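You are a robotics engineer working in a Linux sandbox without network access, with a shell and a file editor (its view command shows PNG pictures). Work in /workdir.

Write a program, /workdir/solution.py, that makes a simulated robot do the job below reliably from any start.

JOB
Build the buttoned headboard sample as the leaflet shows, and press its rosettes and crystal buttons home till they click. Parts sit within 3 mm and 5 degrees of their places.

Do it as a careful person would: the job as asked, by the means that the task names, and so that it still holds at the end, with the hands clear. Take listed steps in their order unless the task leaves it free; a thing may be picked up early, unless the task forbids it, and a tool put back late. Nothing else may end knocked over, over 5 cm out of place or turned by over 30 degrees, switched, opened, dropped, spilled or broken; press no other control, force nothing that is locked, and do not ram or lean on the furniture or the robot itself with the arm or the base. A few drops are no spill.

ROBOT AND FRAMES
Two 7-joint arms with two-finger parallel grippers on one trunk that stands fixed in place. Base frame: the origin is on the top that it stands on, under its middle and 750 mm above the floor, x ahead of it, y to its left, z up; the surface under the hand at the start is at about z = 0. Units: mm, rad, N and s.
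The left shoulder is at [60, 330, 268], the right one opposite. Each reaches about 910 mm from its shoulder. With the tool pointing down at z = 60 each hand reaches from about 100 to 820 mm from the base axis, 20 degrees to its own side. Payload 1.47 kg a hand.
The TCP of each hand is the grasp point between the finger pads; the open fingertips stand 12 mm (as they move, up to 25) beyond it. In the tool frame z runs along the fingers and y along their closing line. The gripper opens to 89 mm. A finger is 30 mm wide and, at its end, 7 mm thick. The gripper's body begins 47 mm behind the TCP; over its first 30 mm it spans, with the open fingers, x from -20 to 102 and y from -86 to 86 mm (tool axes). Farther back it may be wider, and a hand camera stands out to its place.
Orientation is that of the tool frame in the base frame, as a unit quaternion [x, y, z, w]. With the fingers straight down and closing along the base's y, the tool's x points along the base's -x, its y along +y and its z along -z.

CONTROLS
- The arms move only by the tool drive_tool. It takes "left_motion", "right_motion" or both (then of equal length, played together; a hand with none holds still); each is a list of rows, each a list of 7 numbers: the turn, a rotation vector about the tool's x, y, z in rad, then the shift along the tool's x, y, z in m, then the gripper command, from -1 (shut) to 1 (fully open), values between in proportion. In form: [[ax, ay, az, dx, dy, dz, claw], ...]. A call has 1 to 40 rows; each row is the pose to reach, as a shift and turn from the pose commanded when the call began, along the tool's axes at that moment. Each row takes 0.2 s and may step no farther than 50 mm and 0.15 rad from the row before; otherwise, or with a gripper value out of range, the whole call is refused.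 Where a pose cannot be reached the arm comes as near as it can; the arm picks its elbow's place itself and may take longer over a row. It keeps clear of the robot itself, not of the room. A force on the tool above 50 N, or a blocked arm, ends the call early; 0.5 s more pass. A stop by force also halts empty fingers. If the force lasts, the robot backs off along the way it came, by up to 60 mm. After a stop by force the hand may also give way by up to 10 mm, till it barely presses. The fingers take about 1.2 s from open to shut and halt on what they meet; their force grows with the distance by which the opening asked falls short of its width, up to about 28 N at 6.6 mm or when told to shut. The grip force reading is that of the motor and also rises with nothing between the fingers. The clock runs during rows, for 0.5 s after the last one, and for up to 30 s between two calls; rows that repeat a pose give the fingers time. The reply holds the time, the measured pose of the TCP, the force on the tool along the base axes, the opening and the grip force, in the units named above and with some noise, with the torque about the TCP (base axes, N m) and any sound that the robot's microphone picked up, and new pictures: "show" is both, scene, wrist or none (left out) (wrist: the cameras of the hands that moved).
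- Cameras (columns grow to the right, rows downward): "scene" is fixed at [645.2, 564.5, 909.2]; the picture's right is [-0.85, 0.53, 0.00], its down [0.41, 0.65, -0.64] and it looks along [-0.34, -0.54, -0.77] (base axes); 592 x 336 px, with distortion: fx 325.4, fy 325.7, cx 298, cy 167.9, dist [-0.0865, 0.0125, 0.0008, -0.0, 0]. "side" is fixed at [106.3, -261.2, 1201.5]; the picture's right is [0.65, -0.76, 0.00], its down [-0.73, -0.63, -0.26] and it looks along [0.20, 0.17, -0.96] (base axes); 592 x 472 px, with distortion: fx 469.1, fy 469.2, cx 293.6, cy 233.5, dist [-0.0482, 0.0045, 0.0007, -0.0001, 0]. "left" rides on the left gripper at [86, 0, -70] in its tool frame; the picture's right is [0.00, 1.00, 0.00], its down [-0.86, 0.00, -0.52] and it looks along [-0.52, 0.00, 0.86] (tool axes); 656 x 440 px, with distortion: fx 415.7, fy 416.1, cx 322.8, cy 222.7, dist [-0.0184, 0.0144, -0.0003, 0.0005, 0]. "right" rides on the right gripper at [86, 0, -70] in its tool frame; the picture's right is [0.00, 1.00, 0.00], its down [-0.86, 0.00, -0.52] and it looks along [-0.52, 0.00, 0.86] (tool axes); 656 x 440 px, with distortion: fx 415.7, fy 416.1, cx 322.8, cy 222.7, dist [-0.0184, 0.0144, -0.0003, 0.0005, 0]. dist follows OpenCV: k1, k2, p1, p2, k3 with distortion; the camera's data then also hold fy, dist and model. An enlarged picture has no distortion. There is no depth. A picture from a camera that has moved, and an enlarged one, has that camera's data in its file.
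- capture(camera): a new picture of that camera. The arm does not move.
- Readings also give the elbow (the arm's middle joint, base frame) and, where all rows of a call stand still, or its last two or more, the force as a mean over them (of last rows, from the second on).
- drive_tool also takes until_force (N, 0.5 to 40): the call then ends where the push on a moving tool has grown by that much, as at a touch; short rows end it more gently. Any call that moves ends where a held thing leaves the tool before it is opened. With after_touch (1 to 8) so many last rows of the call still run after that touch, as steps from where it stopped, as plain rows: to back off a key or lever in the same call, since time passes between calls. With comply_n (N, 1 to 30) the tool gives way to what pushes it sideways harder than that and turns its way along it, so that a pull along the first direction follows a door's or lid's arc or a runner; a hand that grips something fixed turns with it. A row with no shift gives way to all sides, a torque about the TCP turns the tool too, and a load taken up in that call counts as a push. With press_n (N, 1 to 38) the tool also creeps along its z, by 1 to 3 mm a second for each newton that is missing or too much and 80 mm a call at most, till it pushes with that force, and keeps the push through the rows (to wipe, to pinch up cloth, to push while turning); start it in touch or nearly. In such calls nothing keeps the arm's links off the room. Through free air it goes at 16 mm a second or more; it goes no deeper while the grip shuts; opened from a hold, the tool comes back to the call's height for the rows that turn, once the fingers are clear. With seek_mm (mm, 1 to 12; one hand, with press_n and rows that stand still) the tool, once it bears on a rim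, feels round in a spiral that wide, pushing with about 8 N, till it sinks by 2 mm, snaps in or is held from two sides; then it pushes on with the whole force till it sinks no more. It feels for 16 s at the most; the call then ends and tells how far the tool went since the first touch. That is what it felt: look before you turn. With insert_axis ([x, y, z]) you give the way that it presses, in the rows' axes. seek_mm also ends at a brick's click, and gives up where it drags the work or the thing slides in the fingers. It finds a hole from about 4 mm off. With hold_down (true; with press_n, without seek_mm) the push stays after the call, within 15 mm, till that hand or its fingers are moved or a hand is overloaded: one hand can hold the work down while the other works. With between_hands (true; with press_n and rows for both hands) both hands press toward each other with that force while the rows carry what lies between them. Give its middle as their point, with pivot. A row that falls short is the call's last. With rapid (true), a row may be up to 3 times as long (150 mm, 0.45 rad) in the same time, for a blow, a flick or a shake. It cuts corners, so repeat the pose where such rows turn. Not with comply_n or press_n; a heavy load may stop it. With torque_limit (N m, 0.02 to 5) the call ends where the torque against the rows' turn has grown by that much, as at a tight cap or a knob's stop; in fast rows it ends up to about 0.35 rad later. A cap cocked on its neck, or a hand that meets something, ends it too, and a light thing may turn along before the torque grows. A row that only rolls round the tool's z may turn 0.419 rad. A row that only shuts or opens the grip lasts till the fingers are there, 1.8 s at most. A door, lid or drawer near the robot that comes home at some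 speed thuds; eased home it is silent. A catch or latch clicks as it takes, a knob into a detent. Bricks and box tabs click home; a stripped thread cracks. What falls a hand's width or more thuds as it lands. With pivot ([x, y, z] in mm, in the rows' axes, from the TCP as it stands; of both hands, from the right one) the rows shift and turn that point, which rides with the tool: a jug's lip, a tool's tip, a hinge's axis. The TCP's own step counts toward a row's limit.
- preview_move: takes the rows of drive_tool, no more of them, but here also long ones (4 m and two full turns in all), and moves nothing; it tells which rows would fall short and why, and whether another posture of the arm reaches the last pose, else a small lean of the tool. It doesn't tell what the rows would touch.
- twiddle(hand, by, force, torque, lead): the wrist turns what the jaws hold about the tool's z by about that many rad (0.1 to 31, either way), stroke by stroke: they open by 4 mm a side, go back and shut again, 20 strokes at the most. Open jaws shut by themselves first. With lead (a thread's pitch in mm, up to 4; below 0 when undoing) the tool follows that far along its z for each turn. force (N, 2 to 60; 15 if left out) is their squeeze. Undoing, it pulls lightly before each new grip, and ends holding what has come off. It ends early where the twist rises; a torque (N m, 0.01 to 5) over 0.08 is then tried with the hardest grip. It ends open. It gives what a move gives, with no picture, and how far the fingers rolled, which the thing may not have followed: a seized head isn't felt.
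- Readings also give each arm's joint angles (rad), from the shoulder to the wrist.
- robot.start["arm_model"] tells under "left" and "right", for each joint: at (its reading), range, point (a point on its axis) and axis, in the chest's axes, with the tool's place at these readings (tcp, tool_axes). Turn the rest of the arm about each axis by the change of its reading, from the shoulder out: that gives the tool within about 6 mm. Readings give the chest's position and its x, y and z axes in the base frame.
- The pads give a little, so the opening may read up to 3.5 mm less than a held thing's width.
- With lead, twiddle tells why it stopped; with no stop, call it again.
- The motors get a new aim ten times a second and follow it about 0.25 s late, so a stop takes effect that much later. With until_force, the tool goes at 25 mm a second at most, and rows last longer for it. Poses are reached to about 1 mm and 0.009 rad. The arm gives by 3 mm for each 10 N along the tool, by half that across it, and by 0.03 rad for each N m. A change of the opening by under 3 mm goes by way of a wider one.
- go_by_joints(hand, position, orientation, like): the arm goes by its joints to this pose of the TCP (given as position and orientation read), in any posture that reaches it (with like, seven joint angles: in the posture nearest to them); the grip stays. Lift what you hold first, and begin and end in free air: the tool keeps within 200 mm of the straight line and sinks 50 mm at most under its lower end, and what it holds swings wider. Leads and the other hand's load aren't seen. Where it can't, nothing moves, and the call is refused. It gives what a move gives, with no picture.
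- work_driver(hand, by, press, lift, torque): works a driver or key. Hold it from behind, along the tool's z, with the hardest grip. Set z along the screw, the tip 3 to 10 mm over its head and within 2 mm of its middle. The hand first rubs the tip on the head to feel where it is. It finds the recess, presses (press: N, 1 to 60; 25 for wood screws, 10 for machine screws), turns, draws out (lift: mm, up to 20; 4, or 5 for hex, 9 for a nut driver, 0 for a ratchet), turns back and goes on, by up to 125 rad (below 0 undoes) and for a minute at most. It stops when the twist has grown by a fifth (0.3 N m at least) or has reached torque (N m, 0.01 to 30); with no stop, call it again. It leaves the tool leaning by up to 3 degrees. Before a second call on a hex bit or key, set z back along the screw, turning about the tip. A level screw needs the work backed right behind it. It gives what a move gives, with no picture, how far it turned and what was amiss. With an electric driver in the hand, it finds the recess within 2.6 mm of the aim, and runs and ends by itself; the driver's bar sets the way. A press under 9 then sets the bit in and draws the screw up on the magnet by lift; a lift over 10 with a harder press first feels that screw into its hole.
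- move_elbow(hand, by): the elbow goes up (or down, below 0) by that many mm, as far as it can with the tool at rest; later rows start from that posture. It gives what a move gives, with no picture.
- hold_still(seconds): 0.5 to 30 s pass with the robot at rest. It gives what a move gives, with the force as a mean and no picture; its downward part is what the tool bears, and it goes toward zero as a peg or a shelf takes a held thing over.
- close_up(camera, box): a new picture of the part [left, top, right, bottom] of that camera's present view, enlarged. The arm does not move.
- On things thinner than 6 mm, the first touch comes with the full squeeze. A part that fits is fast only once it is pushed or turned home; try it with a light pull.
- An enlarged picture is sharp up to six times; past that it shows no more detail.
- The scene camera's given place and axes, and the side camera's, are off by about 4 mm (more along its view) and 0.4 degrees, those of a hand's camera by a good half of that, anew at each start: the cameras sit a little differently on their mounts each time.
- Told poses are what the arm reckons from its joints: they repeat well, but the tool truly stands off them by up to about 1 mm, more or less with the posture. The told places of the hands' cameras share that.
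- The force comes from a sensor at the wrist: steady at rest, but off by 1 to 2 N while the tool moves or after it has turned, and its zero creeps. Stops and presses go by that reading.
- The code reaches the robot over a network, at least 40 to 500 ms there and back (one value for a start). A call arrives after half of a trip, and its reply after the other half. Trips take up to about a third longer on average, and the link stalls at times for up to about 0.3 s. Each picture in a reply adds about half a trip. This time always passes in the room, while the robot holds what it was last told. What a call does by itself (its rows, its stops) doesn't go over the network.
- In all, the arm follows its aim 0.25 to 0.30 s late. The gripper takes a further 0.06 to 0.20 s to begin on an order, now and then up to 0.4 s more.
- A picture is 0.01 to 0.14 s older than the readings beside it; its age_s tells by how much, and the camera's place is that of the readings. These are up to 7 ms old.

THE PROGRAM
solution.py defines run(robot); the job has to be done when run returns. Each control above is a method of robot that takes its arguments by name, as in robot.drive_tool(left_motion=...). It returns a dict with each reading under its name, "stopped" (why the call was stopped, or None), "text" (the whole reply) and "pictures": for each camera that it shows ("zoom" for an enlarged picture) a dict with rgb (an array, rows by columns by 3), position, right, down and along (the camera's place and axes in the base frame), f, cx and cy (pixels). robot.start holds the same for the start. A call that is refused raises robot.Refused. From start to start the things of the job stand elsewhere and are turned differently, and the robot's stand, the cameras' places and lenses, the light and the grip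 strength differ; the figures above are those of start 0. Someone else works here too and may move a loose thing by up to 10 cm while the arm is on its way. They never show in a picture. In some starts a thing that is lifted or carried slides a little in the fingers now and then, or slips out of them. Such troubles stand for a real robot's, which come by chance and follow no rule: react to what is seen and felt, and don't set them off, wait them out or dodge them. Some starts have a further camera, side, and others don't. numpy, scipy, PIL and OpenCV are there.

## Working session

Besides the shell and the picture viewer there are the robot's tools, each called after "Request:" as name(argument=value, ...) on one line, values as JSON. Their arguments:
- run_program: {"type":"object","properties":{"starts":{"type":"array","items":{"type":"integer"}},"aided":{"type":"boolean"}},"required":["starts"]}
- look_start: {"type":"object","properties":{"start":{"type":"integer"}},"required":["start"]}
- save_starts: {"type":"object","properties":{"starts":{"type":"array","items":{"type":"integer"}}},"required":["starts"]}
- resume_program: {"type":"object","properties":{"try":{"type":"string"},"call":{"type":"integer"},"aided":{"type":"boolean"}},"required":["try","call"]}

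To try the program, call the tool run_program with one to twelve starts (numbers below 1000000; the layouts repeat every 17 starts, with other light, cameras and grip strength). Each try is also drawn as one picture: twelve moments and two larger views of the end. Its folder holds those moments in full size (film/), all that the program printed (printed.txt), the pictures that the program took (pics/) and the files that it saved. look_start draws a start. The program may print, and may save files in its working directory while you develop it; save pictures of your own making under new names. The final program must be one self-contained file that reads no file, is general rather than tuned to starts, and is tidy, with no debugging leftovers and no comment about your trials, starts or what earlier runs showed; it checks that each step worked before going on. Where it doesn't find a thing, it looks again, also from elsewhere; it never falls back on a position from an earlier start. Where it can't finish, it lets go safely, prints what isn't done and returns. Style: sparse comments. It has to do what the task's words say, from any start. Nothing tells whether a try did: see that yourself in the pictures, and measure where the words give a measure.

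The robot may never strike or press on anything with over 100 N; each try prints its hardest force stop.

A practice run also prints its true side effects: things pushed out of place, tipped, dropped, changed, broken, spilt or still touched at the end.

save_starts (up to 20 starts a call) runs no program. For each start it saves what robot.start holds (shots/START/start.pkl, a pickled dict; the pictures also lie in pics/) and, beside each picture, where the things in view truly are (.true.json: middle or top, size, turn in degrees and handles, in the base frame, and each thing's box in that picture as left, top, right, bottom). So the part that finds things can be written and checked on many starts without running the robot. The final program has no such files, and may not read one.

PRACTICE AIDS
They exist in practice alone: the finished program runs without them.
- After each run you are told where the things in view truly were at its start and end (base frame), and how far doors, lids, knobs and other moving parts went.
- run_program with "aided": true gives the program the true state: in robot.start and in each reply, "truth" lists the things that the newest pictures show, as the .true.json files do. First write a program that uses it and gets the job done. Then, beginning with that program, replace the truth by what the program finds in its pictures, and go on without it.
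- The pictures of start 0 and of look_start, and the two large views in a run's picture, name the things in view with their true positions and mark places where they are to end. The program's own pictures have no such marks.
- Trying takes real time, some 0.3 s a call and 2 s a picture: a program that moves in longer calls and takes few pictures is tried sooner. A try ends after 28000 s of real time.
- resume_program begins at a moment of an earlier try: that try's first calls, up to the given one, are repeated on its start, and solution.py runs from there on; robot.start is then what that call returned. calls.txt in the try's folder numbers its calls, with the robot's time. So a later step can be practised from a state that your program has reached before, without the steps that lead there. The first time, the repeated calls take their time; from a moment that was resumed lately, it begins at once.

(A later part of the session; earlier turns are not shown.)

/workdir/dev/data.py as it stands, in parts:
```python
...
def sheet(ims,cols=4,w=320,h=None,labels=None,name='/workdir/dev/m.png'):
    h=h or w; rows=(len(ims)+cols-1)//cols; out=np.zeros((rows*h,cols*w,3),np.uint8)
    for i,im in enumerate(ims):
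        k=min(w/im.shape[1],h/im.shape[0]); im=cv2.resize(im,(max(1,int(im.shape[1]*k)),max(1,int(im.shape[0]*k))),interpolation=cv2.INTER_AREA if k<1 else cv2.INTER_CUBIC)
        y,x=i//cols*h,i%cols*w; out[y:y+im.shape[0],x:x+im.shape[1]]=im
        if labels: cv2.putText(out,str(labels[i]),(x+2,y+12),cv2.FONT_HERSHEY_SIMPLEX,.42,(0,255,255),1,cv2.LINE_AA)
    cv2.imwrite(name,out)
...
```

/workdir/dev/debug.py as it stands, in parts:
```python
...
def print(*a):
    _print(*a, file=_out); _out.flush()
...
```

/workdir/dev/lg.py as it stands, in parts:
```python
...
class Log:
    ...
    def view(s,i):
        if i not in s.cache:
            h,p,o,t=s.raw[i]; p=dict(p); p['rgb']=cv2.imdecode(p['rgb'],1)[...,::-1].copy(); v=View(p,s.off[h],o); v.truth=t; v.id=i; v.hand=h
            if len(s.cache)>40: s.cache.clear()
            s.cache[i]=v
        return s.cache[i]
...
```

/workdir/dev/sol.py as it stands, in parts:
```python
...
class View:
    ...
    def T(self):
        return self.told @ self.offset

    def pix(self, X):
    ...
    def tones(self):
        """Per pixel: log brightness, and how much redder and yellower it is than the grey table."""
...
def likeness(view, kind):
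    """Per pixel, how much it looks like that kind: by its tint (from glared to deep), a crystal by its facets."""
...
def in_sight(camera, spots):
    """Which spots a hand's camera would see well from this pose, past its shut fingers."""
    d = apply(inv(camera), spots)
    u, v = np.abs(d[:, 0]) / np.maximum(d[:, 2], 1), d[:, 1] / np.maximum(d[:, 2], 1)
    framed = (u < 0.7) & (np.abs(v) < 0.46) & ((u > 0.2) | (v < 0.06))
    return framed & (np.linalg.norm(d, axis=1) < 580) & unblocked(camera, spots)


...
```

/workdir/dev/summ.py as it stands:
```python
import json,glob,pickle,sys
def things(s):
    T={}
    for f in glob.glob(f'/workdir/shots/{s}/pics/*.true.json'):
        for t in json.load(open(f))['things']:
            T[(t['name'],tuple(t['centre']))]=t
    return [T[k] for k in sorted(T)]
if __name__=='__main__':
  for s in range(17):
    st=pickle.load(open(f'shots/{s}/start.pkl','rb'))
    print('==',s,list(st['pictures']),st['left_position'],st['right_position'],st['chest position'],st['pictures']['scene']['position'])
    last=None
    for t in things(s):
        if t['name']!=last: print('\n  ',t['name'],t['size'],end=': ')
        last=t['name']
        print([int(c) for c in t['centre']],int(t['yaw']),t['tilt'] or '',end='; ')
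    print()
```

```bash
cd /workdir; for d in runs/030_*; do echo == $d; grep -v '^\[' $d/trace.txt | tail -12; done; cat dev/brief.sh; cat dev/lg.py
```

```text
== runs/030_start101
Stopped: no further rosette is to be found.
Not seated: 2 x rosette, 2 x pink pad, 2 x teal pad, 8 x button
cpu 164
== runs/030_start109
The headboard is built.
cpu 118
== runs/030_start129
button: the button isn't as it was
The headboard is built.
cpu 108
== runs/030_start135
teal pad: the teal pad isn't as it was
teal pad: the teal pad slipped out
The headboard is built.
cpu 85
== runs/030_start35
The headboard is built.
cpu 87
== runs/030_start54
button: no free way
button: no free way
button: no free way
button: no free way
button: no free way
button: no free way
button: no free way
button: no free way
button: no free way
Stopped: a button can't be seated.
Not seated: 1 x button
cpu 1741
#!/bin/bash
# brief.sh RUNPREFIX : the unusual lines of each try
for d in $(ls -dv /workdir/runs/$1_start*); do echo "== $(basename $d)"
grep -E -v '^\[[0-9]+\] +(found .*True|survey|calibrated|board \[|locate.*True|at grasp|in hand|track|inspect|pick|via|HEARD snap|SETBACK|insert .*False|press .*snap|step |bed |follow|fingers|round|long)' $d/trace.txt | cut -c1-${2:-190} | head -${3:-24}; done
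"""lg.py RUN call [call...] [-k zoom] [-full]: overlays of the logged fits"""
from data import *
import sol
class Log:
    def __init__(s,run):
        s.raw,s.off,s.fits=pickle.load(open(f'/workdir/runs/{run}/log.pkl','rb')); s.cache={}
    def view(s,i):
        if i not in s.cache:
            h,p,o,t=s.raw[i]; p=dict(p); p['rgb']=cv2.imdecode(p['rgb'],1)[...,::-1].copy(); v=View(p,s.off[h],o); v.truth=t; v.id=i; v.hand=h
            if len(s.cache)>40: s.cache.clear()
            s.cache[i]=v
        return s.cache[i]
    def cases(s,who=None,kind=None,calls=None):
        for c,w,ids,parts,span,others,frame,out in s.fits:
            if (who and w not in who) or (kind and kind not in parts[0][0]) or (calls and c not in calls): continue
            P=[Part(k,T) for k,T in parts]; O=[next((p for p in P if p.kind==k and np.allclose(p.T,T)),None) or Part(k,T) for k,T in others]
            yield c,w,[s.view(i) for i in ids],P,span,O,frame,out
if __name__=='__main__':
    L=Log(sys.argv[1]); calls=[int(a) for a in sys.argv[2:] if a.isdigit()]; ims=[]; lab=[]; full='-full' in sys.argv
    for c in calls:
        cs=list(L.cases(calls=[c]))
        if not cs: ims.append(L.view(c).rgb[...,::-1]); lab.append(c)
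        for c,w,V,P,span,O,frame,(D,q,n) in cs:
            if w=='track' and '-track' not in sys.argv: continue
            M={p:Part(p.kind,D@p.T) for p in P}
            ims.append(overlay(V[-1],list(M.values()),[M.get(o,o) for o in O],k=2 if full else 4,crop=not full)); lab.append(f'{c} {w} {q:.2f}')
    n=len(ims); cols=min(n,2 if full or n==4 else 3); w=750 if full else 480
    sheet(ims,cols,w,int(w*.68) if full else w,lab)
```

```bash
cd /workdir; cut -c1-220 runs/030_start101/trace.txt | grep -v -e 'step' -e track -e 'round' | head -40;  echo ...; cut -c1-220 runs/030_start101/trace.txt | grep -e suspects -e study -e survey -e round | tail -70
```

```text
[16] survey 6
[32] survey 7
[48] survey 7
[55] calibrated right [-0.2  1.5 -1.2] [-2.6 -4.1 -2.6] 0.17694009539800964
[63] calibrated left [-1.3  0.7 -0.9] [-1.5  2.2  1.3] 0.17597576556550779
[108] survey 21
[108] board [442.8  85.6   0. ] 0.0467142412244075 leaflet [631.6 123.    0. ] holder [280.   79.2  12.8]
[108] suspects rosette [(array([ 107. , -545.4,    9. ]), 0.81), (array([  59. , -545.4,    9. ]), 0.73), (array([770. ,  -8.4,  27. ]), 0.71), (array([ 374. , -542.4,    9. ]), 0.68)]
[117] study rosette [ 128.  -545.4    9. ] 0.43 -> [ 104.1 -536.2    8. ] lean 1.25 low -8.1 score 0.20 True 4
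[125] study rosette [  77.  -545.4    9. ] 0.49 -> [  63.4 -536.7    8.5] lean 1.22 low -7.7 score 0.20 True 4
[125] via [ 389.1 -520.   300. ]
[128] via [ 504.3 -210.9  300. ]
[131] via [ 458.4 -100.   300. ]
[135] via [458.4 560.  300. ]
[139] study rosette [776.  -17.4  45. ] 0.69 -> [780.9  -5.6  51.8] lean 1.38 low 36.4 score 0.19 False 4
[139] suspects rosette [(array([ 374. , -542.4,    9. ]), 0.68), (array([ 401. , -542.4,    9. ]), 0.67), (array([ 350. , -542.4,    9. ]), 0.66), (array([ 206. , -545.4,    9. ]), 0.64)]
[139] via [458.4 560.  300. ]
[149] study rosette [ 380.  -542.4    9. ] 0.39 -> [ 402.4 -541.3    8.9] lean 2.00 low -5.5 score 0.20 True 4
[157] study rosette [ 404.  -542.4    9. ] 0.40 -> [ 381.2 -525.6   -8.7] lean 1.36 low -24.2 score 0.21 True 4
[165] study rosette [ 347.  -539.4    9. ] 0.23 -> [ 344.3 -522.5  -10.3] lean 1.64 low -24.5 score 0.27 True 4
[166] pick left stile [ 465.9 -156.4    9. ] cost 0.8 tilt 0.00 lean 0.00 32.0 48.0 [ 0.8  0.6  0.   1.4 -0.   1.2 -2.3]
[170] locate stile [ 466.3 -157.5    9. ] moved [ 0.4 -1.1  0. ] score 0.90 alike 0.97 True
[174] locate stile [ 467.4 -157.7    9. ] moved [ 1.1 -0.2  0. ] score 0.74 alike 0.98 True
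[176] locate stile [ 467.4 -157.6    9. ] moved [-0.  0.  0.] score 0.74 alike 1.00 True
[177] at grasp [ 0.2 -0.1 -0.8]
[183]    fingers 0.86
[183] in hand stile (array([-0. , -0.3,  0.7]), array([-0.3,  6.2, -1.5]))
[186] insert stile off [0.5 0.9] height -0.6 release -1.0 False
[187]    bed 1.2 [ 0.1 -0.4] [-0.9  4.2  2.4] None
[191] inspect stile [ 1.3 -0.8 -0.9] [4.2 1.7 1.9] share 0.89 []
[192] pick left stile [444.2 -95.    9. ] cost 4.0 tilt 0.00 lean 0.00 32.0 38.0 [ 0.8  0.5 -0.   1.6  0.   1.1  0.8]
[195] locate stile [445.5 -95.8   9. ] moved [ 1.3 -0.8  0. ] score 0.76 alike 0.87 True
[199] locate stile [444.5 -95.4   9. ] moved [-1.   0.4  0. ] score 0.65 alike 0.91 True
[201] locate stile [444.5 -95.4   9. ] moved [-0.  0.  0.] score 0.64 alike 0.78 True
[202] at grasp [ 0.2  0.5 -0. ]
[208]    fingers 0.66
[208]    swung [0.46, 0.39, 0.39, 0.46, 0.46, 0.46, 0.42, 0.54, 0.66, 0.62, 0.71, 0.71, 0.32, 0.51, 0.31, 0.33, 0.3, 0.32]
[208] in hand stile (array([ 0. , -0.3,  3.6]), array([-1.9, 58.3, -2.1]))
[223] insert stile off [-0.5 -0.1] height -0.0 release -1.0 False
[224]    bed 0.9 [-0.5  0.1] [-1.8 -1.9 10.5] None
...
[16] survey 6
[32] survey 7
[48] survey 7
[108] survey 21
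[108] suspects rosette [(array([ 107. , -545.4,    9. ]), 0.81), (array([  59. , -545.4,    9. ]), 0.73), (array([770. ,  -8.4,  27. ]), 0.71), (array([ 374. , -542.4,    9. ]), 0.68)]
[117]    round [ 104.1 -536.2    8. ] lean 73 match 0.133 share 0.31
[117]    round [ 123.6 -525.2   15. ] lean 92 match 0.109 share 0.19
[117]    round [ 150.9 -527.6   30. ] lean 112 match 0.080 share 0.25
[117] study rosette [ 128.  -545.4    9. ] 0.43 -> [ 104.1 -536.2    8. ] lean 1.25 low -8.1 score 0.20 True 4
[125]    round [  63.4 -536.7    8.5] lean 69 match 0.113 share 0.32
[125]    round [ 104.  -525.7   -7.5] lean 76 match 0.105 share 0.29
[125]    round [  88.6 -524.    11.6] lean 94 match 0.106 share 0.27
[125] study rosette [  77.  -545.4    9. ] 0.49 -> [  63.4 -536.7    8.5] lean 1.22 low -7.7 score 0.20 True 4
[139]    round [765.4  -3.3  63.8] lean 70 match 0.132 share 0.00
[139]    round [759.8  -3.6  66.2] lean 58 match 0.121 share 0.00
[139]    round [780.9  -5.6  51.8] lean 79 match 0.122 share 0.31
[139] study rosette [776.  -17.4  45. ] 0.69 -> [780.9  -5.6  51.8] lean 1.38 low 36.4 score 0.19 False 4
[139] suspects rosette [(array([ 374. , -542.4,    9. ]), 0.68), (array([ 401. , -542.4,    9. ]), 0.67), (array([ 350. , -542.4,    9. ]), 0.66), (array([ 206. , -545.4,    9. ]), 0.64)]
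[149]    round [ 401.1 -537.1    6.5] lean 62 match 0.133 share 0.27
[149]    round [ 402.4 -541.3    8.9] lean 114 match 0.111 share 0.33
[149]    round [ 387.2 -561.1   -3.7] lean 75 match 0.093 share 0.26
[149] study rosette [ 380.  -542.4    9. ] 0.39 -> [ 402.4 -541.3    8.9] lean 2.00 low -5.5 score 0.20 True 4
[157]    round [ 423.6 -538.2    7.5] lean 62 match 0.131 share 0.27
[157]    round [ 427.2 -526.9   11.4] lean 108 match 0.111 share 0.30
[157]    round [ 381.2 -525.6   -8.7] lean 79 match 0.106 share 0.36
[157] study rosette [ 404.  -542.4    9. ] 0.40 -> [ 381.2 -525.6   -8.7] lean 1.36 low -24.2 score 0.21 True 4
[165]    round [ 329.8 -536.8    6.6] lean 85 match 0.129 share 0.38
[165]    round [ 344.3 -522.5  -10.3] lean 92 match 0.143 share 0.39
[165]    round [ 350.4 -538.7    8.8] lean 60 match 0.115 share 0.38
[165] study rosette [ 347.  -539.4    9. ] 0.23 -> [ 344.3 -522.5  -10.3] lean 1.64 low -24.5 score 0.27 True 4
[437] survey 19
[437] suspects rosette [(array([ 527. , -544.7,    9. ]), 0.76), (array([ 404. , -544.7,    9. ]), 0.75), (array([ 434. , -544.7,    9. ]), 0.73), (array([365. , 175.3,  27. ]), 0.71)]
[447]    round [ 553.3 -539.1    7.5] lean 62 match 0.133 share 0.25
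[447]    round [ 548.9 -542.3    6.5] lean 112 match 0.105 share 0.33
[447]    round [ 518.9 -528.1   25.5] lean 102 match 0.092 share 0.20
[447] study rosette [ 536.  -544.7    9. ] 0.37 -> [ 548.9 -542.3    6.5] lean 1.91 low -8.0 score 0.19 True 4
[455]    round [ 402.4 -537.6    7.2] lean 64 match 0.134 share 0.23
[455]    round [ 426.2 -527.8   12.3] lean 108 match 0.108 share 0.28
[455]    round [ 389.  -525.8  -10.2] lean 70 match 0.118 share 0.31
[455] study rosette [ 404.  -544.7    9. ] 0.40 -> [ 389.  -525.8  -10.2] lean 1.31 low -26.0 score 0.20 True 4
[463]    round [ 450.4 -538.3    8.5] lean 63 match 0.131 share 0.23
[463]    round [ 460.2 -520.2   -7.2] lean 110 match 0.124 share 0.24
[463]    round [ 456.3 -526.1   -8.6] lean 70 match 0.138 share 0.29
[463] study rosette [ 455.  -541.7    9. ] 0.42 -> [ 456.3 -526.1   -8.6] lean 1.31 low -24.5 score 0.19 True 4
[509] survey 21
[509] suspects rosette [(array([365. , 175.3,  27. ]), 0.71), (array([ 344. , -544.7,    9. ]), 0.7), (array([ 260. , -544.7,    9. ]), 0.65), (array([ 227. , -544.7,    9. ]), 0.64)]
[518]    round [371.3 175.1  26.7] lean 87 match 0.140 share 0.36
[518]    round [369.4 172.5  31.1] lean 88 match 0.146 share 0.39
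[518]    round [366.4 182.2  24.9] lean 58 match 0.126 share 0.28
[518] study rosette [365.  178.3  27. ] 0.58 -> [369.4 172.5  31.1] lean 1.58 low 17.1 score 0.27 True 4
[526]    round [ 375.2 -574.4   65.7] lean 60 match 0.088 share 0.21
[526]    round [ 350.2 -549.2   44.1] lean 121 match 0.085 share 0.28
[526]    round [ 330.6 -569.5   31.5] lean 99 match 0.080 share 0.27
[526] study rosette [ 350.  -568.7   45. ] 0.41 -> [ 350.2 -549.2   44.1] lean 2.13 low 30.0 score 0.15 False 4
[534]    round [ 269.3 -537.3    6.6] lean 62 match 0.132 share 0.26
[534]    round [ 286.6 -533.1   26.4] lean 106 match 0.091 share 0.23
[534]    round [ 267.6 -537.4   -8. ] lean 111 match 0.095 share 0.33
[534] study rosette [ 269.  -544.7    9. ] 0.35 -> [ 267.6 -537.4   -8. ] lean 1.92 low -22.5 score 0.19 True 4
```

```bash
cd /workdir/dev; cat data.py; cat t42.py; cat t43.py; cut -c1-250 ../runs/030_start54/trace.txt | grep -v -e 'step' -e track | sed -n '/SETBACK/,$p' | head -5;  grep -n -B8 -m1 'no free way' ../runs/030_start54/trace.txt | cut -c1-250; grep -e 'pick' -e 'refused' -e sweep -e 'no free' -e via ../runs/030_start54/trace.txt | tail -130 | cut -c1-200 | head -60
```

```text
import os; os.environ["OMP_NUM_THREADS"]=os.environ["OPENBLAS_NUM_THREADS"]="1"
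import glob,json,pickle,sys,cv2,numpy as np
sys.path.insert(0,'/workdir/dev')
from sol import *
from summ import things
np.set_printoptions(precision=2,suppress=True,linewidth=170)
KIND={'plywood backboard':'board','short stile':'stile','long rail':'rail','pink velvet pad':'pink pad','teal velvet pad':'teal pad','corner rosette':'rosette','crystal stud button':'button'}
def load(path):
    d=json.load(open(path+'.json')); d['rgb']=cv2.imread(path+'.png')[...,::-1].copy(); return d
def views(run,opening=2.2):
    out=[]; off={'left':np.eye(4),'right':np.eye(4)}
    for f in sorted(glob.glob(f'/workdir/runs/{run}/pics/*.png')):
        n=f.split('/')[-1]
        if n.startswith('000') or n[4:-4] not in off: continue
        v=View(load(f[:-4]),off[n[4:-4]],opening); v.name=n[:-4]; v.hand=n[4:-4]; out.append(v)
    return out
def truth(s):
    out=[]
    for t in things(s%17):
        k=KIND.get(t['name'])
        if k is None: print('unknown',t['name']); continue
        c=t['centre']; out.append((k,np.array(c,float),t['yaw'],t['tilt'],t['size']))
    return out
def tparts(s):
    out=[]
    for k,c,yaw,tilt,size in truth(s):
        a=np.radians(yaw)+(PI/2 if k=='board' or 'pad' in k else 0)
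        out.append(Part(k,flat(c[0],c[1],(c[2]-25 if k=='button' else 0),a)))
    return out
def overlay(v,parts,others=(),k=2,crop=False,pad=25):
    im=cv2.resize(v.rgb[...,::-1],None,fx=k,fy=k,interpolation=cv2.INTER_CUBIC).copy(); U=[]
    for p in parts:
        P,n=outline(v,p,others); uv=v.pix(P); U.append(uv)
        for u in uv: cv2.circle(im,tuple(np.round(((u+.5)*k-.5)*16).astype(int)),12,(0,255,0),-1,cv2.LINE_AA,4)
    if crop:
        U=np.vstack(U)
        if not len(U): return np.zeros((10,10,3),np.uint8)
        a=np.maximum((U.min(0)-pad)*k,0).astype(int); b=((U.max(0)+pad)*k).astype(int); im=im[a[1]:b[1],a[0]:b[0]]
    return im
def sheet(ims,cols=4,w=320,h=None,labels=None,name='/workdir/dev/m.png'):
    h=h or w; rows=(len(ims)+cols-1)//cols; out=np.zeros((rows*h,cols*w,3),np.uint8)
    for i,im in enumerate(ims):
        k=min(w/im.shape[1],h/im.shape[0]); im=cv2.resize(im,(max(1,int(im.shape[1]*k)),max(1,int(im.shape[0]*k))),interpolation=cv2.INTER_AREA if k<1 else cv2.INTER_CUBIC)
        y,x=i//cols*h,i%cols*w; out[y:y+im.shape[0],x:x+im.shape[1]]=im
        if labels: cv2.putText(out,str(labels[i]),(x+2,y+12),cv2.FONT_HERSHEY_SIMPLEX,.42,(0,255,255),1,cv2.LINE_AA)
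    cv2.imwrite(name,out)
def calibrated(s,run='009'):
    V=views(f'{run}_start{s}'); b=[p for p in tparts(s) if p.kind=='board'][0]
    for h in ('left','right'):
        C=[v for v in V if v.hand==h][-3:]; seen=[]
        for v in C:
            D,q,n=fit([v],[b],(8,8,0,0,0,.04)); p=Part('board',D@b.T)
            D,q,n=fit([v],[p],(3,3,4,.01,.01,.01)); p=Part('board',D@p.T)
            X=np.array([(x,y,18) for x,y in SOCKETS+DOWELS]); uv=v.pix(apply(p.T,X)); ok=sample(v.clear,uv)[:,0]>.99
            seen.append((v,X[ok],uv[ok],q))
        def res(x):
            C[0].offset[:]=twist(x[:6]); T=b.T@flat(x[6],x[7],0,x[8])
            return np.concatenate([(v.pix(apply(T,X))-uv).ravel() for v,X,uv,q in seen]+[x[:3]/10,x[3:6]/.02])
        x=least_squares(res,np.zeros(9),x_scale=[1,1,1,.003,.003,.003,1,1,.01]).x; res(x)
    for v in V: v.__dict__.pop('clear',None)
    return V,Part('board',b.T@flat(x[6],x[7],0,x[8]))
cv2.setNumThreads(1)
def mosaic(V,lo,hi,z=12,res=1.5,parts=(),fn=lambda v:v.rgb[...,::-1]):
    X,Y=np.meshgrid(np.arange(hi[0],lo[0],-res),np.arange(hi[1],lo[1],-res),indexing='ij'); G=np.dstack([X,Y,X*0+z])
    best=np.zeros(X.shape); im=np.zeros(X.shape+(3,),np.uint8)
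    for v in V:
        uv=v.pix(G); d=np.linalg.norm(G-v.T[:3,3],axis=2); w=(sample(v.clear,uv)>.99)*(v.T[2,3]/d)*(apply(inv(v.T),G)[...,2]>50)
        m=w>best; a=sample(np.ascontiguousarray(fn(v)),uv); im[m]=a[m] if a.ndim==3 else (a[m]*255)[:,None]; best[m]=w[m]
    for p in parts:
        P=apply(p.T,p.shape.points); uv=np.c_[(hi[1]-P[:,1])/res,(hi[0]-P[:,0])/res].astype(np.float32)
        cv2.polylines(im,[np.round(cv2.convexHull(uv)).astype(np.int32)],True,(0,255,0),1)
    return im
"""first look offline with white balance"""
from lg import *
import re,time
np.set_printoptions(precision=2,suppress=True)
st=pickle.load(open('/workdir/shots/0/start.pkl','rb'))
class R: start=st
for run in sys.argv[1:]:
    L=Log(run); txt=open(f'/workdir/runs/{run}/trace.txt').read(); last=int(re.search(r'\[(\d+)\] board \[',txt).group(1)); t=time.time()
    W={h:WhiteBalance() for h in ('left','right')}; V=[]; truth={}
    for h in W: W[h].learn(cv2.imread(f'/workdir/runs/{run}/pics/000_{h}.png')[...,::-1])
    for i in sorted(L.raw):
        if i>last: break
        v=L.view(i)
        if v.tool[2,3]>280: W[v.hand].learn(v.rgb)
        v.rgb=W[v.hand].corrected(v.rgb); V.append(v)
    print(run,len(V),{h:W[h].corrected(np.full((1,1,3),100,np.uint8)).ravel() for h in W})
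    J=Job(R); J.board=find(V[:6],['board'],ROBOT,(0,-700),(800,900))[0]; J.leaflet=find_leaflet(V,J.board)
    J.holder=next((p for p in find(V,['holder'],J.things(),*J.table()) if p.score>.3),None); print(' board %.2f'%J.board.score,'holder',J.holder and round(J.holder.score,2))
    for family in (('pink pad', 'teal pad'), ('stile', 'rail'), ('rosette',), ('button',)):
        wanted=[k for k in J.missing if k in family]; F=find(V,wanted,J.things(),*J.table()); print('  ',family,[round(float(p.score),2) for p in F],flush=True)
        for p in F:
            if p.score>.3 and p.kind in J.missing: J.loose.append(p)
    print('  missing',J.missing,'%.0fs'%(time.time()-t),flush=True)
    if '35' in run: sheet([v.rgb[...,::-1] for v in V[-20::2][:9]],3,500,340,[v.hand for v in V[-20::2][:9]])
from data import *
import os
ims=[];lab=[]
for a in sys.argv[1:]:
    k,h=a[:-1],{'l':'left','r':'right'}[a[-1]]
    if os.path.exists(f'/workdir/shots/{k}'): p=pickle.load(open(f'/workdir/shots/{k}/start.pkl','rb'))['pictures'][h]
    else:
        import glob; p=dict(pickle.load(open('/workdir/shots/0/start.pkl','rb'))['pictures'][h]); p['rgb']=cv2.imread(sorted(glob.glob(f'/workdir/runs/*_start{k}/pics/000_{h}.png'))[-1])[...,::-1]
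    W=WhiteBalance(); W.learn(p['rgb']); v=View({**p,'rgb':W.corrected(p['rgb'])},np.eye(4),89)
    m=np.zeros(v.rgb.shape)
    for kind,c in (('board',(0,200,200)),('stile',(200,0,0)),('pink pad',(200,0,255)),('teal pad',(0,255,0)),('rosette',(0,0,255))):
        m+=likeness(v,kind)[...,None]/255*np.array(c)
    ims+=[v.rgb[...,::-1].copy(),np.uint8(np.clip(m,0,255))]; lab+=[a,'']
sheet(ims,4,390,262,lab)
[591] SETBACK
[591] pick left button [137.3 272.8  40.2] cost 4.3 tilt 0.45 lean 0.00 30.0 46.0 [ 0.5 -0.8  0.1  2.9  0.1  1.5 -0. ]
[594]    follow [-1.1 -1.9  0.1] turn 0.023 match 0.205
[594] locate button [136.2 271.   40.4] moved [-1.1 -1.9  0.1] score 0.20 alike 1.00 True
[595] preview left hand would fall short: row 3, 4, 5 (row 3: the arm would meet the robot's body; short by 18.0 mm and 0.0 rad; no clear posture reaches the last pose from here)
227-[579]       step 4.3 [349.9 172.2] [ 0.2 -0.1  0.1]
228-[580] insert button off [-1.2  0.3] height 2.9 release 3.2 False
229-[587] HEARD snap
230-[587] press height -1.0 True ['snap']
231-[589] pick left button [161.  393.2  40.2] cost 3.8 tilt 0.15 lean 0.00 30.0 46.0 [-1.6 -0.6  0.7  2.7 -2.8 -1.1  2.7]
232-[590] refused [ 21.3 753.  330.4] [-1.7 -0.2  0.   1.9  0.   1.4 -0.9] [168.3 400.5 160. ] [-1.6 -0.6  0.7  2.7 -2.8 -1.1  2.7]
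233-[590] via [333.5 827.5 320. ]
234-[591] refused [333.1 827.2 319.7] [-2.5 -0.7  1.2  2.3 -1.3 -0.1  1.3] [168.3 400.5 160. ] [-1.6 -0.6  0.7  2.7 -2.8 -1.1  2.7]
235:button: no free way
[642] sweep left [135.7 270.9  40.6] [131.4 208.6  19. ] [35.3 18.8  0. ]
[642] refused [349.8 252.5 299.9] [ 0.2 -0.6  0.   2.4  0.   1.4  0.5] [136.5 200.  166. ] [ 0.3 -0.6  0.5  2.7 -2.8 -1.   1. ]
[642] via [349.8 252.4 300. ]
[643] refused [349.8 252.5 299.9] [ 0.2 -0.6  0.   2.4  0.   1.4  0.5] [136.5 200.  166. ] [ 0.3 -0.6  0.5  2.7 -2.8 -1.   1. ]
button: no free way
[643] sweep left [135.7 270.9  40.6] [131.4 208.6  19. ] [35.3 18.8  0. ]
[643] refused [349.8 252.5 299.9] [ 0.2 -0.6  0.   2.4  0.   1.4  0.5] [136.5 200.  166. ] [ 0.3 -0.6  0.5  2.7 -2.8 -1.   1. ]
[643] via [349.8 252.4 300. ]
[644] refused [349.8 252.5 299.9] [ 0.2 -0.6  0.   2.4  0.   1.4  0.5] [136.5 200.  166. ] [ 0.3 -0.6  0.5  2.7 -2.8 -1.   1. ]
button: no free way
[644] sweep left [135.7 270.9  40.6] [131.4 208.6  19. ] [35.3 18.8  0. ]
[644] refused [349.8 252.5 299.9] [ 0.2 -0.6  0.   2.4  0.   1.4  0.5] [136.5 200.  166. ] [ 0.3 -0.6  0.5  2.7 -2.8 -1.   1. ]
[644] via [349.8 252.4 300. ]
[645] refused [349.8 252.5 299.9] [ 0.2 -0.6  0.   2.4  0.   1.4  0.5] [136.5 200.  166. ] [ 0.3 -0.6  0.5  2.7 -2.8 -1.   1. ]
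button: no free way
[645] sweep left [135.7 270.9  40.6] [131.4 208.6  19. ] [35.3 18.8  0. ]
[645] refused [349.8 252.5 299.9] [ 0.2 -0.6  0.   2.4  0.   1.4  0.5] [136.5 200.  166. ] [ 0.3 -0.6  0.5  2.7 -2.8 -1.   1. ]
[645] via [349.8 252.4 300. ]
[646] refused [349.8 252.5 299.9] [ 0.2 -0.6  0.   2.4  0.   1.4  0.5] [136.5 200.  166. ] [ 0.3 -0.6  0.5  2.7 -2.8 -1.   1. ]
button: no free way
[646] sweep left [135.7 270.9  40.6] [131.4 208.6  19. ] [35.3 18.8  0. ]
[646] refused [349.8 252.5 299.9] [ 0.2 -0.6  0.   2.4  0.   1.4  0.5] [136.5 200.  166. ] [ 0.3 -0.6  0.5  2.7 -2.8 -1.   1. ]
[646] via [349.8 252.4 300. ]
[647] refused [349.8 252.5 299.9] [ 0.2 -0.6  0.   2.4  0.   1.4  0.5] [136.5 200.  166. ] [ 0.3 -0.6  0.5  2.7 -2.8 -1.   1. ]
button: no free way
[647] sweep left [135.7 270.9  40.6] [131.4 208.6  19. ] [35.3 18.8  0. ]
[647] via [349.8 252.4 300. ]
button: no free way
[648] sweep left [135.7 270.9  40.6] [131.4 208.6  19. ] [35.3 18.8  0. ]
[648] via [349.8 252.4 300. ]
button: no free way
[649] sweep left [135.7 270.9  40.6] [131.4 208.6  19. ] [35.3 18.8  0. ]
[649] via [349.8 252.4 300. ]
button: no free way
[650] sweep left [135.7 270.9  40.6] [131.4 208.6  19. ] [35.3 18.8  0. ]
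[650] via [349.8 252.4 300. ]
button: no free way
[651] sweep left [135.7 270.9  40.6] [131.4 208.6  19. ] [35.3 18.8  0. ]
[651] via [349.8 252.4 300. ]
button: no free way
[652] sweep left [135.7 270.9  40.6] [131.4 208.6  19. ] [35.3 18.8  0. ]
[652] via [349.8 252.4 300. ]
button: no free way
[653] sweep left [135.7 270.9  40.6] [131.4 208.6  19. ] [35.3 18.8  0. ]
[653] via [349.8 252.4 300. ]
button: no free way
[654] sweep left [135.7 270.9  40.6] [131.4 208.6  19. ] [35.3 18.8  0. ]
[654] via [349.8 252.4 300. ]
button: no free way
[655] sweep left [135.7 270.9  40.6] [131.4 208.6  19. ] [35.3 18.8  0. ]
[655] via [349.8 252.4 300. ]
button: no free way
[656] sweep left [135.7 270.9  40.6] [131.4 208.6  19. ] [35.3 18.8  0. ]
[656] via [349.8 252.4 300. ]
button: no free way
[657] sweep left [135.7 270.9  40.6] [131.4 208.6  19. ] [35.3 18.8  0. ]
[657] via [349.8 252.4 300. ]
button: no free way
[658] sweep left [135.7 270.9  40.6] [131.4 208.6  19. ] [35.3 18.8  0. ]
[658] via [349.8 252.4 300. ]
```

View /workdir/runs/030_start101/film.png

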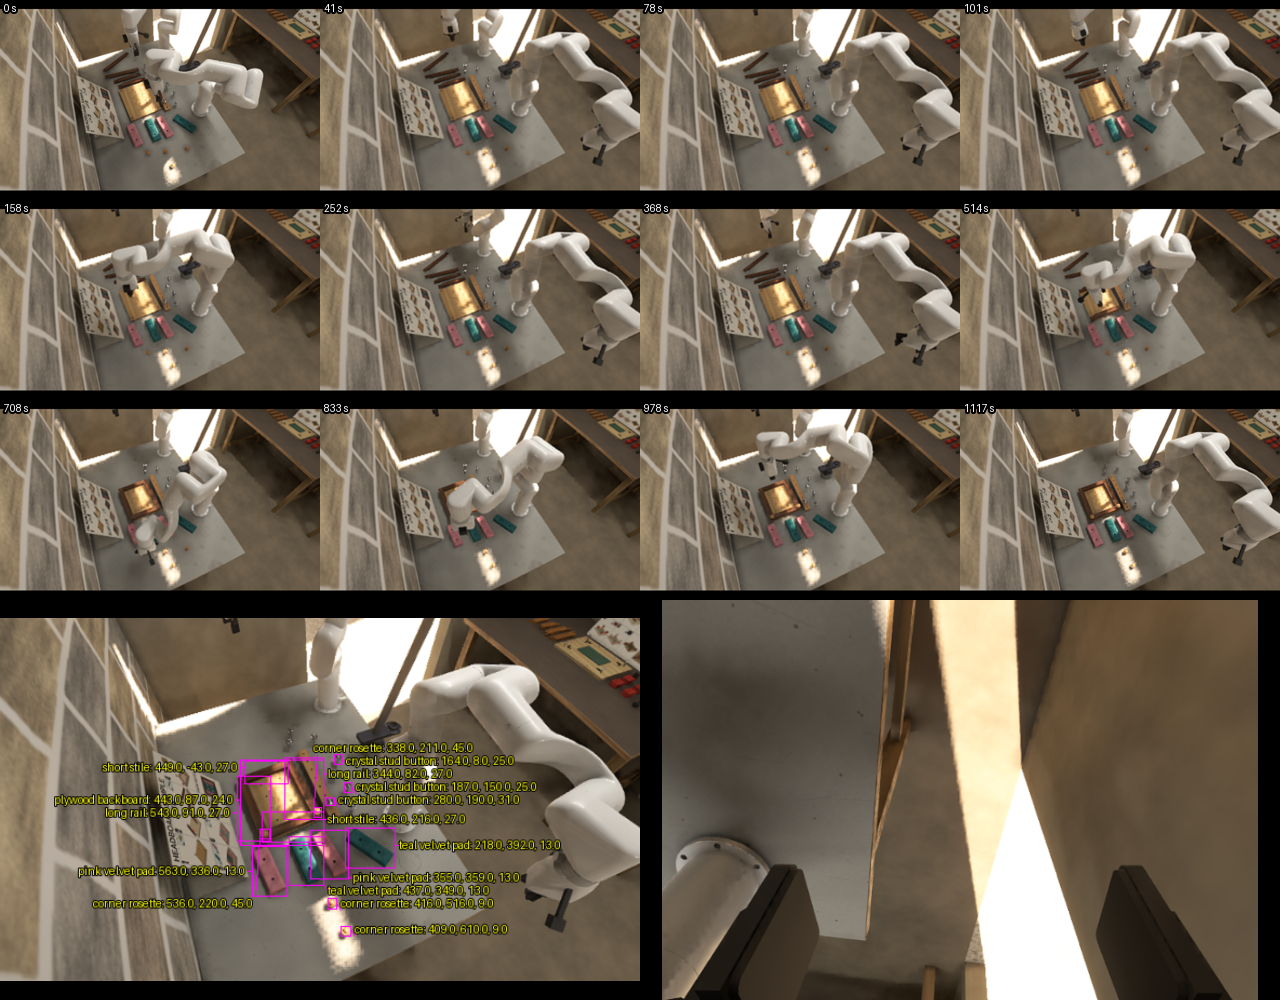

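```bash
cd /workdir/dev; cat > t44.py <<'E'
from lg import *
run=sys.argv[1]; L=Log(run); pts=[tuple(map(float,a.split(','))) for a in sys.argv[2:]]
ims=[];lab=[]
for x,y in pts:
    n=0
    for i in sorted(L.raw):
        v=L.view(i); P=np.array([[x,y,9.]])
        if in_sight(v.T,P)[0] and n<6:
            n+=1; u=v.pix(P)[0]; r=int(60*415/np.linalg.norm(v.T[:3,3]-P[0]))
            def crop(a): return cv2.getRectSubPix(np.ascontiguousarray(a),(2*r,2*r),tuple(map(float,u)))
            ims+= [crop(v.rgb[...,::-1]), cv2.cvtColor(crop(likeness(v,'rosette')),cv2.COLOR_GRAY2BGR)]; lab+=[f'{i} {v.hand}','']
            c=np.round(u).astype(int); print(i,v.rgb[c[1],c[0]],np.float32(v.tones[1][c[1],c[0]]), 'bg',v.rgb[c[1],min(655,c[0]+r//2)],np.float32(v.tones[1][c[1],min(655,c[0]+r//2)]))
sheet(ims,6,220,220,lab)
E
python3 t44.py 030_start101 416,516 409,610
```

```text
10 [238 246 199] [-0.03  0.2 ] bg [202 197 193] [0.01 0.01]
21 [216 169 115] [0.24 0.36] bg [199 188 182] [0.06 0.04]
23 [232 176 117] [0.26 0.38] bg [139 136 129] [0.02 0.03]
41 [241 228 173] [0.07 0.27] bg [232 231 227] [-0.  0.]
74 [232 190 132] [0.18 0.32] bg [157 150 144] [0.03 0.02]
82 [239 245 183] [-0.01  0.25] bg [241 255 255] [-0.06 -0.02]
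86 [241 253 217] [-0.04  0.13] bg [236 238 235] [-0.02 -0.  ]
88 [242 255 246] [-0.04  0.05] bg [209 204 198] [0.02 0.02]
90 [241 255 242] [-0.05  0.08] bg [241 247 245] [-0.02  0.  ]
371 [242 254 250] [-0.06  0.01] bg [98 97 95] [0.01 0.01]
406 [225 198 143] [0.13 0.28] bg [108 104 101] [0.03 0.01]
408 [240 254 221] [-0.05  0.11] bg [240 255 255] [-0.06 -0.02]
```

View /workdir/dev/m.png

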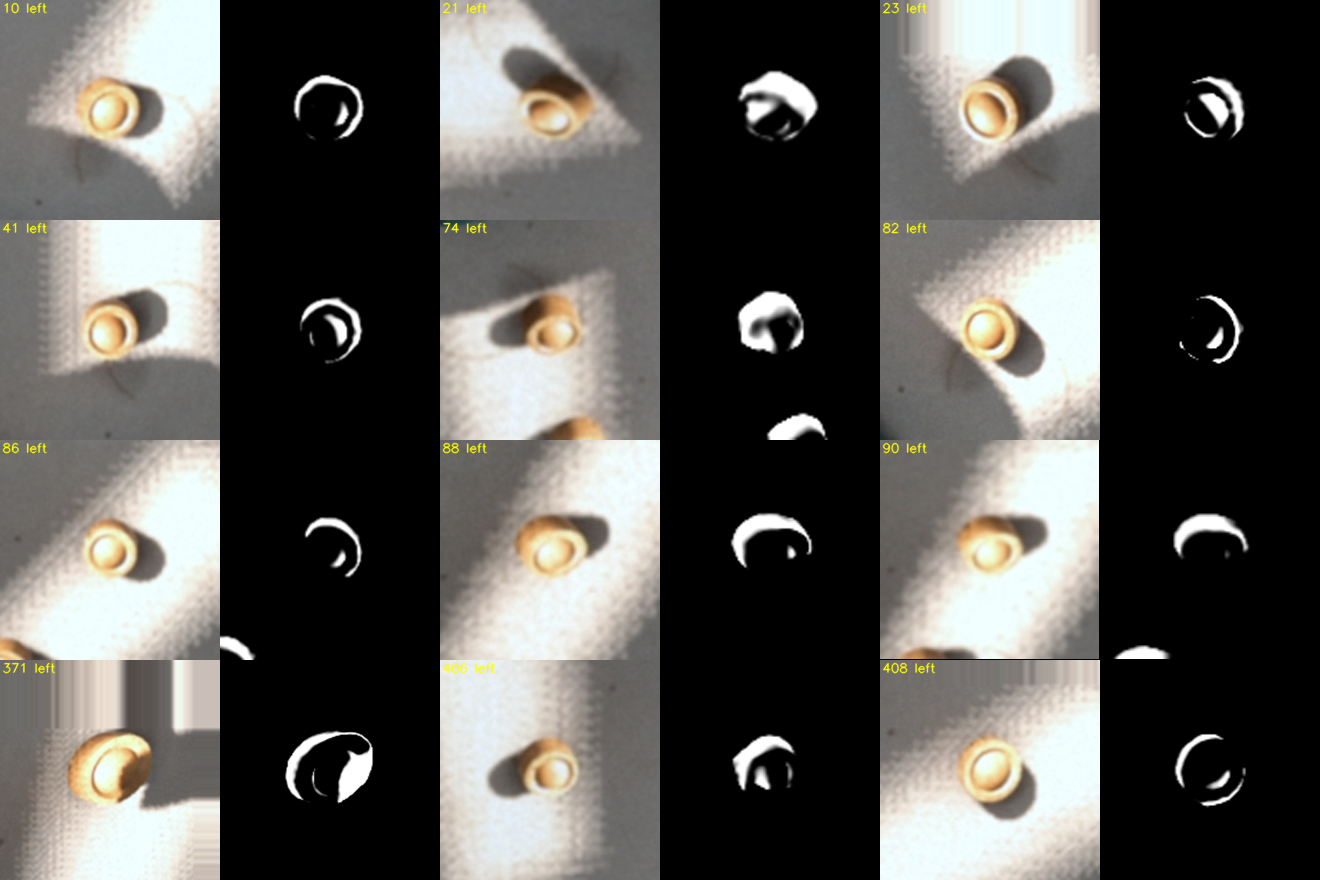

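```bash
cd /workdir; sed -n '231,/sweep/p' runs/030_start54/trace.txt | grep -v -e ' step ' -e track -e follow | cut -c1-260; grep -h -A6 'pick.*button \[13[0-9]\.. 2[67]' runs/0[12]*_start{3,20,37}/trace.txt 2>/dev/null | grep -e pick -e preview -e 'at grasp' -e refused| cut -c1-240 | head -40; ls -d runs/*start3 runs/*start37
```

```text
[589] pick left button [161.  393.2  40.2] cost 3.8 tilt 0.15 lean 0.00 30.0 46.0 [-1.6 -0.6  0.7  2.7 -2.8 -1.1  2.7]
[590] refused [ 21.3 753.  330.4] [-1.7 -0.2  0.   1.9  0.   1.4 -0.9] [168.3 400.5 160. ] [-1.6 -0.6  0.7  2.7 -2.8 -1.1  2.7]
[590] via [333.5 827.5 320. ]
[591] refused [333.1 827.2 319.7] [-2.5 -0.7  1.2  2.3 -1.3 -0.1  1.3] [168.3 400.5 160. ] [-1.6 -0.6  0.7  2.7 -2.8 -1.1  2.7]
button: no free way
[591] SETBACK
[591] pick left button [137.3 272.8  40.2] cost 4.3 tilt 0.45 lean 0.00 30.0 46.0 [ 0.5 -0.8  0.1  2.9  0.1  1.5 -0. ]
[594] locate button [136.2 271.   40.4] moved [-1.1 -1.9  0.1] score 0.20 alike 1.00 True
[595] preview left hand would fall short: row 3, 4, 5 (row 3: the arm would meet the robot's body; short by 18.0 mm and 0.0 rad; no clear posture reaches the last pose from here)
button: the arm can't get down to the button
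[595] SETBACK
[595] pick left button [161.  393.2  40.2] cost 4.8 tilt 0.45 lean 0.00 30.0 46.0 [-0.4 -0.7 -0.   2.8 -0.1  1.5 -0.1]
[597] locate button [161.  392.7  40.2] moved [ 0.  -0.5 -0. ] score 0.22 alike 0.99 True
[600] locate button [161.1 392.5  40.2] moved [ 0.1 -0.2 -0. ] score 0.23 alike 0.99 True
[604] at grasp [ 1.   0.2 -0.2]
[610] in hand button (array([-0. ,  0.3, -0.3]), array([ 0., -0.,  0.]))
[617] insert button off [ 0.7 -0.1] height 8.6 release 8.3 False
[624] HEARD snap
[624] press height -0.3 True ['snap']
[626] pick left button [136.2 271.   40.4] cost 6.2 tilt 0.15 lean 0.00 30.0 46.0 [-0.5 -0.7  0.7  2.7 -2.8 -1.1  2.7]
[626] refused [425.3 231.1 171.5] [ 0.  -0.2  0.2  2.5  0.1  0.9  0.5] [161.1 260.9 166. ] [-0.5 -0.7  0.7  2.7 -2.8 -1.1  2.7]
[626] via [495.4 144.7 240. ]
[627] refused [495.9 145.2 240. ] [-0.2 -0.3  0.5  2.5 -2.3  0.   2.6] [161.1 260.9 166. ] [-0.5 -0.7  0.7  2.7 -2.8 -1.1  2.7]
button: no free way
[627] SETBACK
[627] pick right button [136.2 271.   40.4] cost 7.4 tilt 0.15 lean 0.00 30.0 46.0 [1.4 0.4 0.  1.8 0.1 0.9 2.4]
[628] refused [ 384.6 -603.   330.3] [-0.8 -0.2  0.1  1.9  0.   1.4 -0.9] [152.4 249.5 166. ] [1.4 0.4 0.  1.8 0.1 0.9 2.4]
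[628] via [ 541.2 -147.   240. ]
[629] refused [ 541.3 -147.   240.3] [0.2 0.1 0.1 1.9 0.1 1.1 0.7] [152.4 249.5 166. ] [1.4 0.4 0.  1.8 0.1 0.9 2.4]
button: no free way
[629] SETBACK
[629] pick left button [136.2 271.   40.4] cost 7.8 tilt 0.15 lean 0.00 30.0 46.0 [ 1.8 -0.7 -0.6  2.7  2.8 -1.1 -2.7]
[633] locate button [135.7 270.9  40.6] moved [-0.6 -0.1  0.2] score 0.20 alike 1.00 True
[634] preview left hand would fall short: row 2, 5, 6 (row 2: the arm would meet the robot's body; short by 6.0 mm and 0.0 rad; no clear posture reaches the last pose from here; it does with the tool turned by [-0.122, 0.227, 0.035] rad about the base axes)
button: the arm can't get down to the button
[634] SETBACK
[634] sweep left [135.7 270.9  40.6] [131.4 208.6  19. ] [35.3 18.8  0. ]
[652] pick left button [134.5 272.9  40.2] cost 4.6 tilt 0.30 lean 0.00 30.0 46.0 [ 1.8 -0.5 -0.9  2.7  2.8 -1.1 -2.6]
[659] at grasp [-0.5 -0.  -0.3]
[1055] pick left button [136.3 275.2  40.2] cost 4.4 tilt 0.60 lean 0.00 30.0 46.0 [ 0.5 -0.6  0.1  2.8  0.   1.6 -0. ]
[1059] preview left hand would fall short: row 4, 5 (row 4: the arm would meet the robot's body; short by 15.0 mm and 0.0 rad; no clear posture reaches the last pose from here; it does with the tool turned by [0.087, -0.471, -0.209] rad abo
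[1059] pick left button [160.5 394.6  40.2] cost 4.8 tilt 0.45 lean 0.00 30.0 46.0 [-0.4 -0.7 -0.   2.8 -0.1  1.5 -0.1]
[1086] pick left button [134.9 270.2  40.1] cost 5.8 tilt 0.30 lean 0.00 30.0 46.0 [ 2.  -0.5 -0.8  2.7  2.8 -1.2 -2.7]
[1090] preview left hand would fall short: row 3, 4, 5 (row 3: the arm would meet the robot's body; short by 11.0 mm and 0.0 rad; no clear posture reaches the last pose from here; it does with the tool turned by [-0.244, 0.436, 0.157] rad a
[1090] pick left button [134.4 270.7  40.1] cost 7.4 tilt 0.15 lean 0.00 30.0 46.0 [-0.3 -0.6  0.6  2.7 -2.8 -1.1  2.6]
[1090] refused [145.2 252.7 160.1] [ 2.  -0.5 -0.8  2.7  2.8 -1.2 -2.7] [157.3 256.1 166. ] [-0.3 -0.6  0.6  2.7 -2.8 -1.1  2.6]
[1091] refused [272.3 118.6 300.1] [ 0.8 -0.6 -0.   2.4 -0.   1.4 -0. ] [157.3 256.1 166. ] [-0.3 -0.6  0.6  2.7 -2.8 -1.1  2.6]
[1091] pick right button [134.4 270.7  40.1] cost 7.6 tilt 0.15 lean 0.00 30.0 46.0 [ 1.4  0.4 -0.   1.8  0.1  0.9  2.4]
[1092] refused [ 386.2 -603.5  329.6] [-0.8 -0.2  0.1  1.9  0.   1.4 -0.9] [150.5 249.2 166. ] [ 1.4  0.4 -0.   1.8  0.1  0.9  2.4]
[1093] refused [ 541.4 -146.4  239.9] [0.2 0.1 0.1 1.9 0.1 1.1 0.7] [150.5 249.2 166. ] [ 1.4  0.4 -0.   1.8  0.1  0.9  2.4]
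[1093] pick right button [134.4 270.7  40.1] cost 8.4 tilt 0.30 lean 0.00 30.0 46.0 [ 1.4  0.4 -0.1  1.7  0.4  1.   1.6]
[1093] refused [ 541.4 -146.4  239.9] [0.2 0.1 0.1 1.9 0.1 1.1 0.7] [152.  260.6 160. ] [ 1.4  0.4 -0.1  1.7  0.4  1.   1.6]
[1094] refused [407.  105.8 240.3] [0.8 0.2 0.1 1.7 0.2 1.1 1.2] [152.  260.6 160. ] [ 1.4  0.4 -0.1  1.7  0.4  1.   1.6]
[1094] pick right button [134.4 270.7  40.1] cost 11.8 tilt 0.60 lean 0.00 30.0 46.0 [1.2 0.3 0.  2.  0.8 0.7 1.5]
[1098] preview right hand would fall short: row 4, 5, 6 (row 4: the arm would meet the robot's body; short by 3.0 mm and 0.0 rad; no clear posture reaches the last pose from here; it does with the tool turned by [-0.192, -0.192, 0.0] rad ab
[1098] pick left button [135.8 271.3  40.3] cost 11.9 tilt 0.30 lean 0.00 30.0 46.0 [-0.8 -0.5  0.8  2.7 -2.7 -1.2  2.8]
[1099] refused [ 22.1 753.6 330.6] [-1.7 -0.2  0.   1.9  0.   1.4 -0.9] [162.7 271.3 160. ] [-0.8 -0.5  0.8  2.7 -2.7 -1.2  2.8]
[1100] refused [559.1 682.  319.4] [-2.3 -0.6  1.4  2.1 -1.3 -0.2  1.3] [162.7 271.3 160. ] [-0.8 -0.5  0.8  2.7 -2.7 -1.2  2.8]
[1100] pick right button [135.8 271.3  40.3] cost 14.5 tilt 0.30 lean 0.00 30.0 46.0 [1.2 0.6 0.1 1.4 0.3 1.2 1.2]
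[1101] refused [ 385.3 -603.2  329.9] [-0.8 -0.2  0.1  1.9  0.   1.4 -0.9] [162.7 271.3 160. ] [1.2 0.6 0.1 1.4 0.3 1.2 1.2]
[1102] refused [ 552.4 -141.3  239.9] [0.2 0.2 0.1 1.7 0.1 1.2 0.2] [162.7 271.3 160. ] [1.2 0.6 0.1 1.4 0.3 1.2 1.2]
[1102] pick left button [135.8 271.3  40.3] cost 10.3 tilt 0.60 lean 0.00 30.0 46.0 [ 1.1 -0.6 -0.   2.8 -0.1  1.5 -0.2]
[1106] preview left hand would fall short: row 4, 5, 6 (row 4: the arm would meet the robot's body; short by 6.0 mm and 0.0 rad; no clear posture reaches the last pose from here; it does with the tool turned by [-0.244, -0.07, 0.0] rad abou
[1106] pick right button [134.8 269.4  40.4] cost 17.6 tilt 0.60 lean 0.00 30.0 36.0 [ 1.2  0.6 -0.   1.6  0.7  1.2  1.2]
[1111] preview right hand would fall short: row 3, 4, 5 (row 3: the arm would meet the robot's body; short by 19.0 mm and 0.0 rad; no clear posture reaches the last pose from here)
[1111] pick left button [136.3 271.7  40.6] cost 13.3 tilt 0.60 lean 0.00 30.0 41.0 [ 0.1 -0.7 -0.   2.8  0.2  1.6  0.3]
[1116] preview left hand would fall short: row 4, 5, 6 (row 4: the arm would meet the robot's body; short by 27.0 mm and 0.0 rad; no clear posture reaches the last pose from here)
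[1116] pick right button [136.5 271.3  40.3] cost 19.2 tilt 0.45 lean 0.00 30.0 41.0 [ 1.6  0.2 -0.3  2.1  0.6  0.5  2.3]
[1121] preview right hand would fall short: row 3, 4 (row 3: the arm would meet the robot's body; short by 22.0 mm and 0.0 rad; no clear posture reaches the last pose from here)
[1121] pick right button [135.1 271.7  40.3] cost 19.7 tilt 0.60 lean 0.00 30.0 36.0 [1.1 1.  0.3 0.8 0.3 1.7 1. ]
[1122] refused [179.8 113.7 299.8] [ 1.3 -0.1  0.   1.9  0.   1.3  1.6] [177.7 283.1 160. ] [1.1 1.  0.3 0.8 0.3 1.7 1. ]
[1122] pick left button [135.1 271.7  40.3] cost 4.7 tilt 0.60 lean 0.00 30.0 46.0 [ 0.7 -0.6  0.   2.8 -0.   1.6 -0.1]
[1127] preview left hand would fall short: row 3, 4, 5 (row 3: the arm would meet the robot's body; short by 4.0 mm and 0.0 rad; no clear posture reaches the last pose from here; it does with the tool turned by [-0.192, -0.192, 0.0] rad abo
[1127] pick left button [134.8 270.2  40.2] cost 5.8 tilt 0.30 lean 0.00 30.0 46.0 [ 2.  -0.5 -0.8  2.7  2.8 -1.2 -2.7]
[1127] refused [158.2 249.  159.8] [ 0.7 -0.6  0.   2.8 -0.   1.6 -0.1] [144.9 252.7 160. ] [ 2.  -0.5 -0.8  2.7  2.8 -1.2 -2.7]
[1131] preview left hand would fall short: row 3, 4, 5 (row 3: the arm would meet the robot's body; short by 9.0 mm and 0.0 rad; no clear posture reaches the last pose from here; it does with the tool turned by [-0.122, 0.209, 0.07] rad abo
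[1131] pick left button [134.6 270.3  40.3] cost 7.0 tilt 0.30 lean 0.00 30.0 46.0 [-0.5 -0.5  0.8  2.7 -2.8 -1.1  2.7]
runs/006_start3
runs/009_start3
runs/015_start3
runs/017_start3
runs/020_start3
runs/022_start3
runs/023_start3
runs/024_start3
runs/026_start37
runs/029_start37
```

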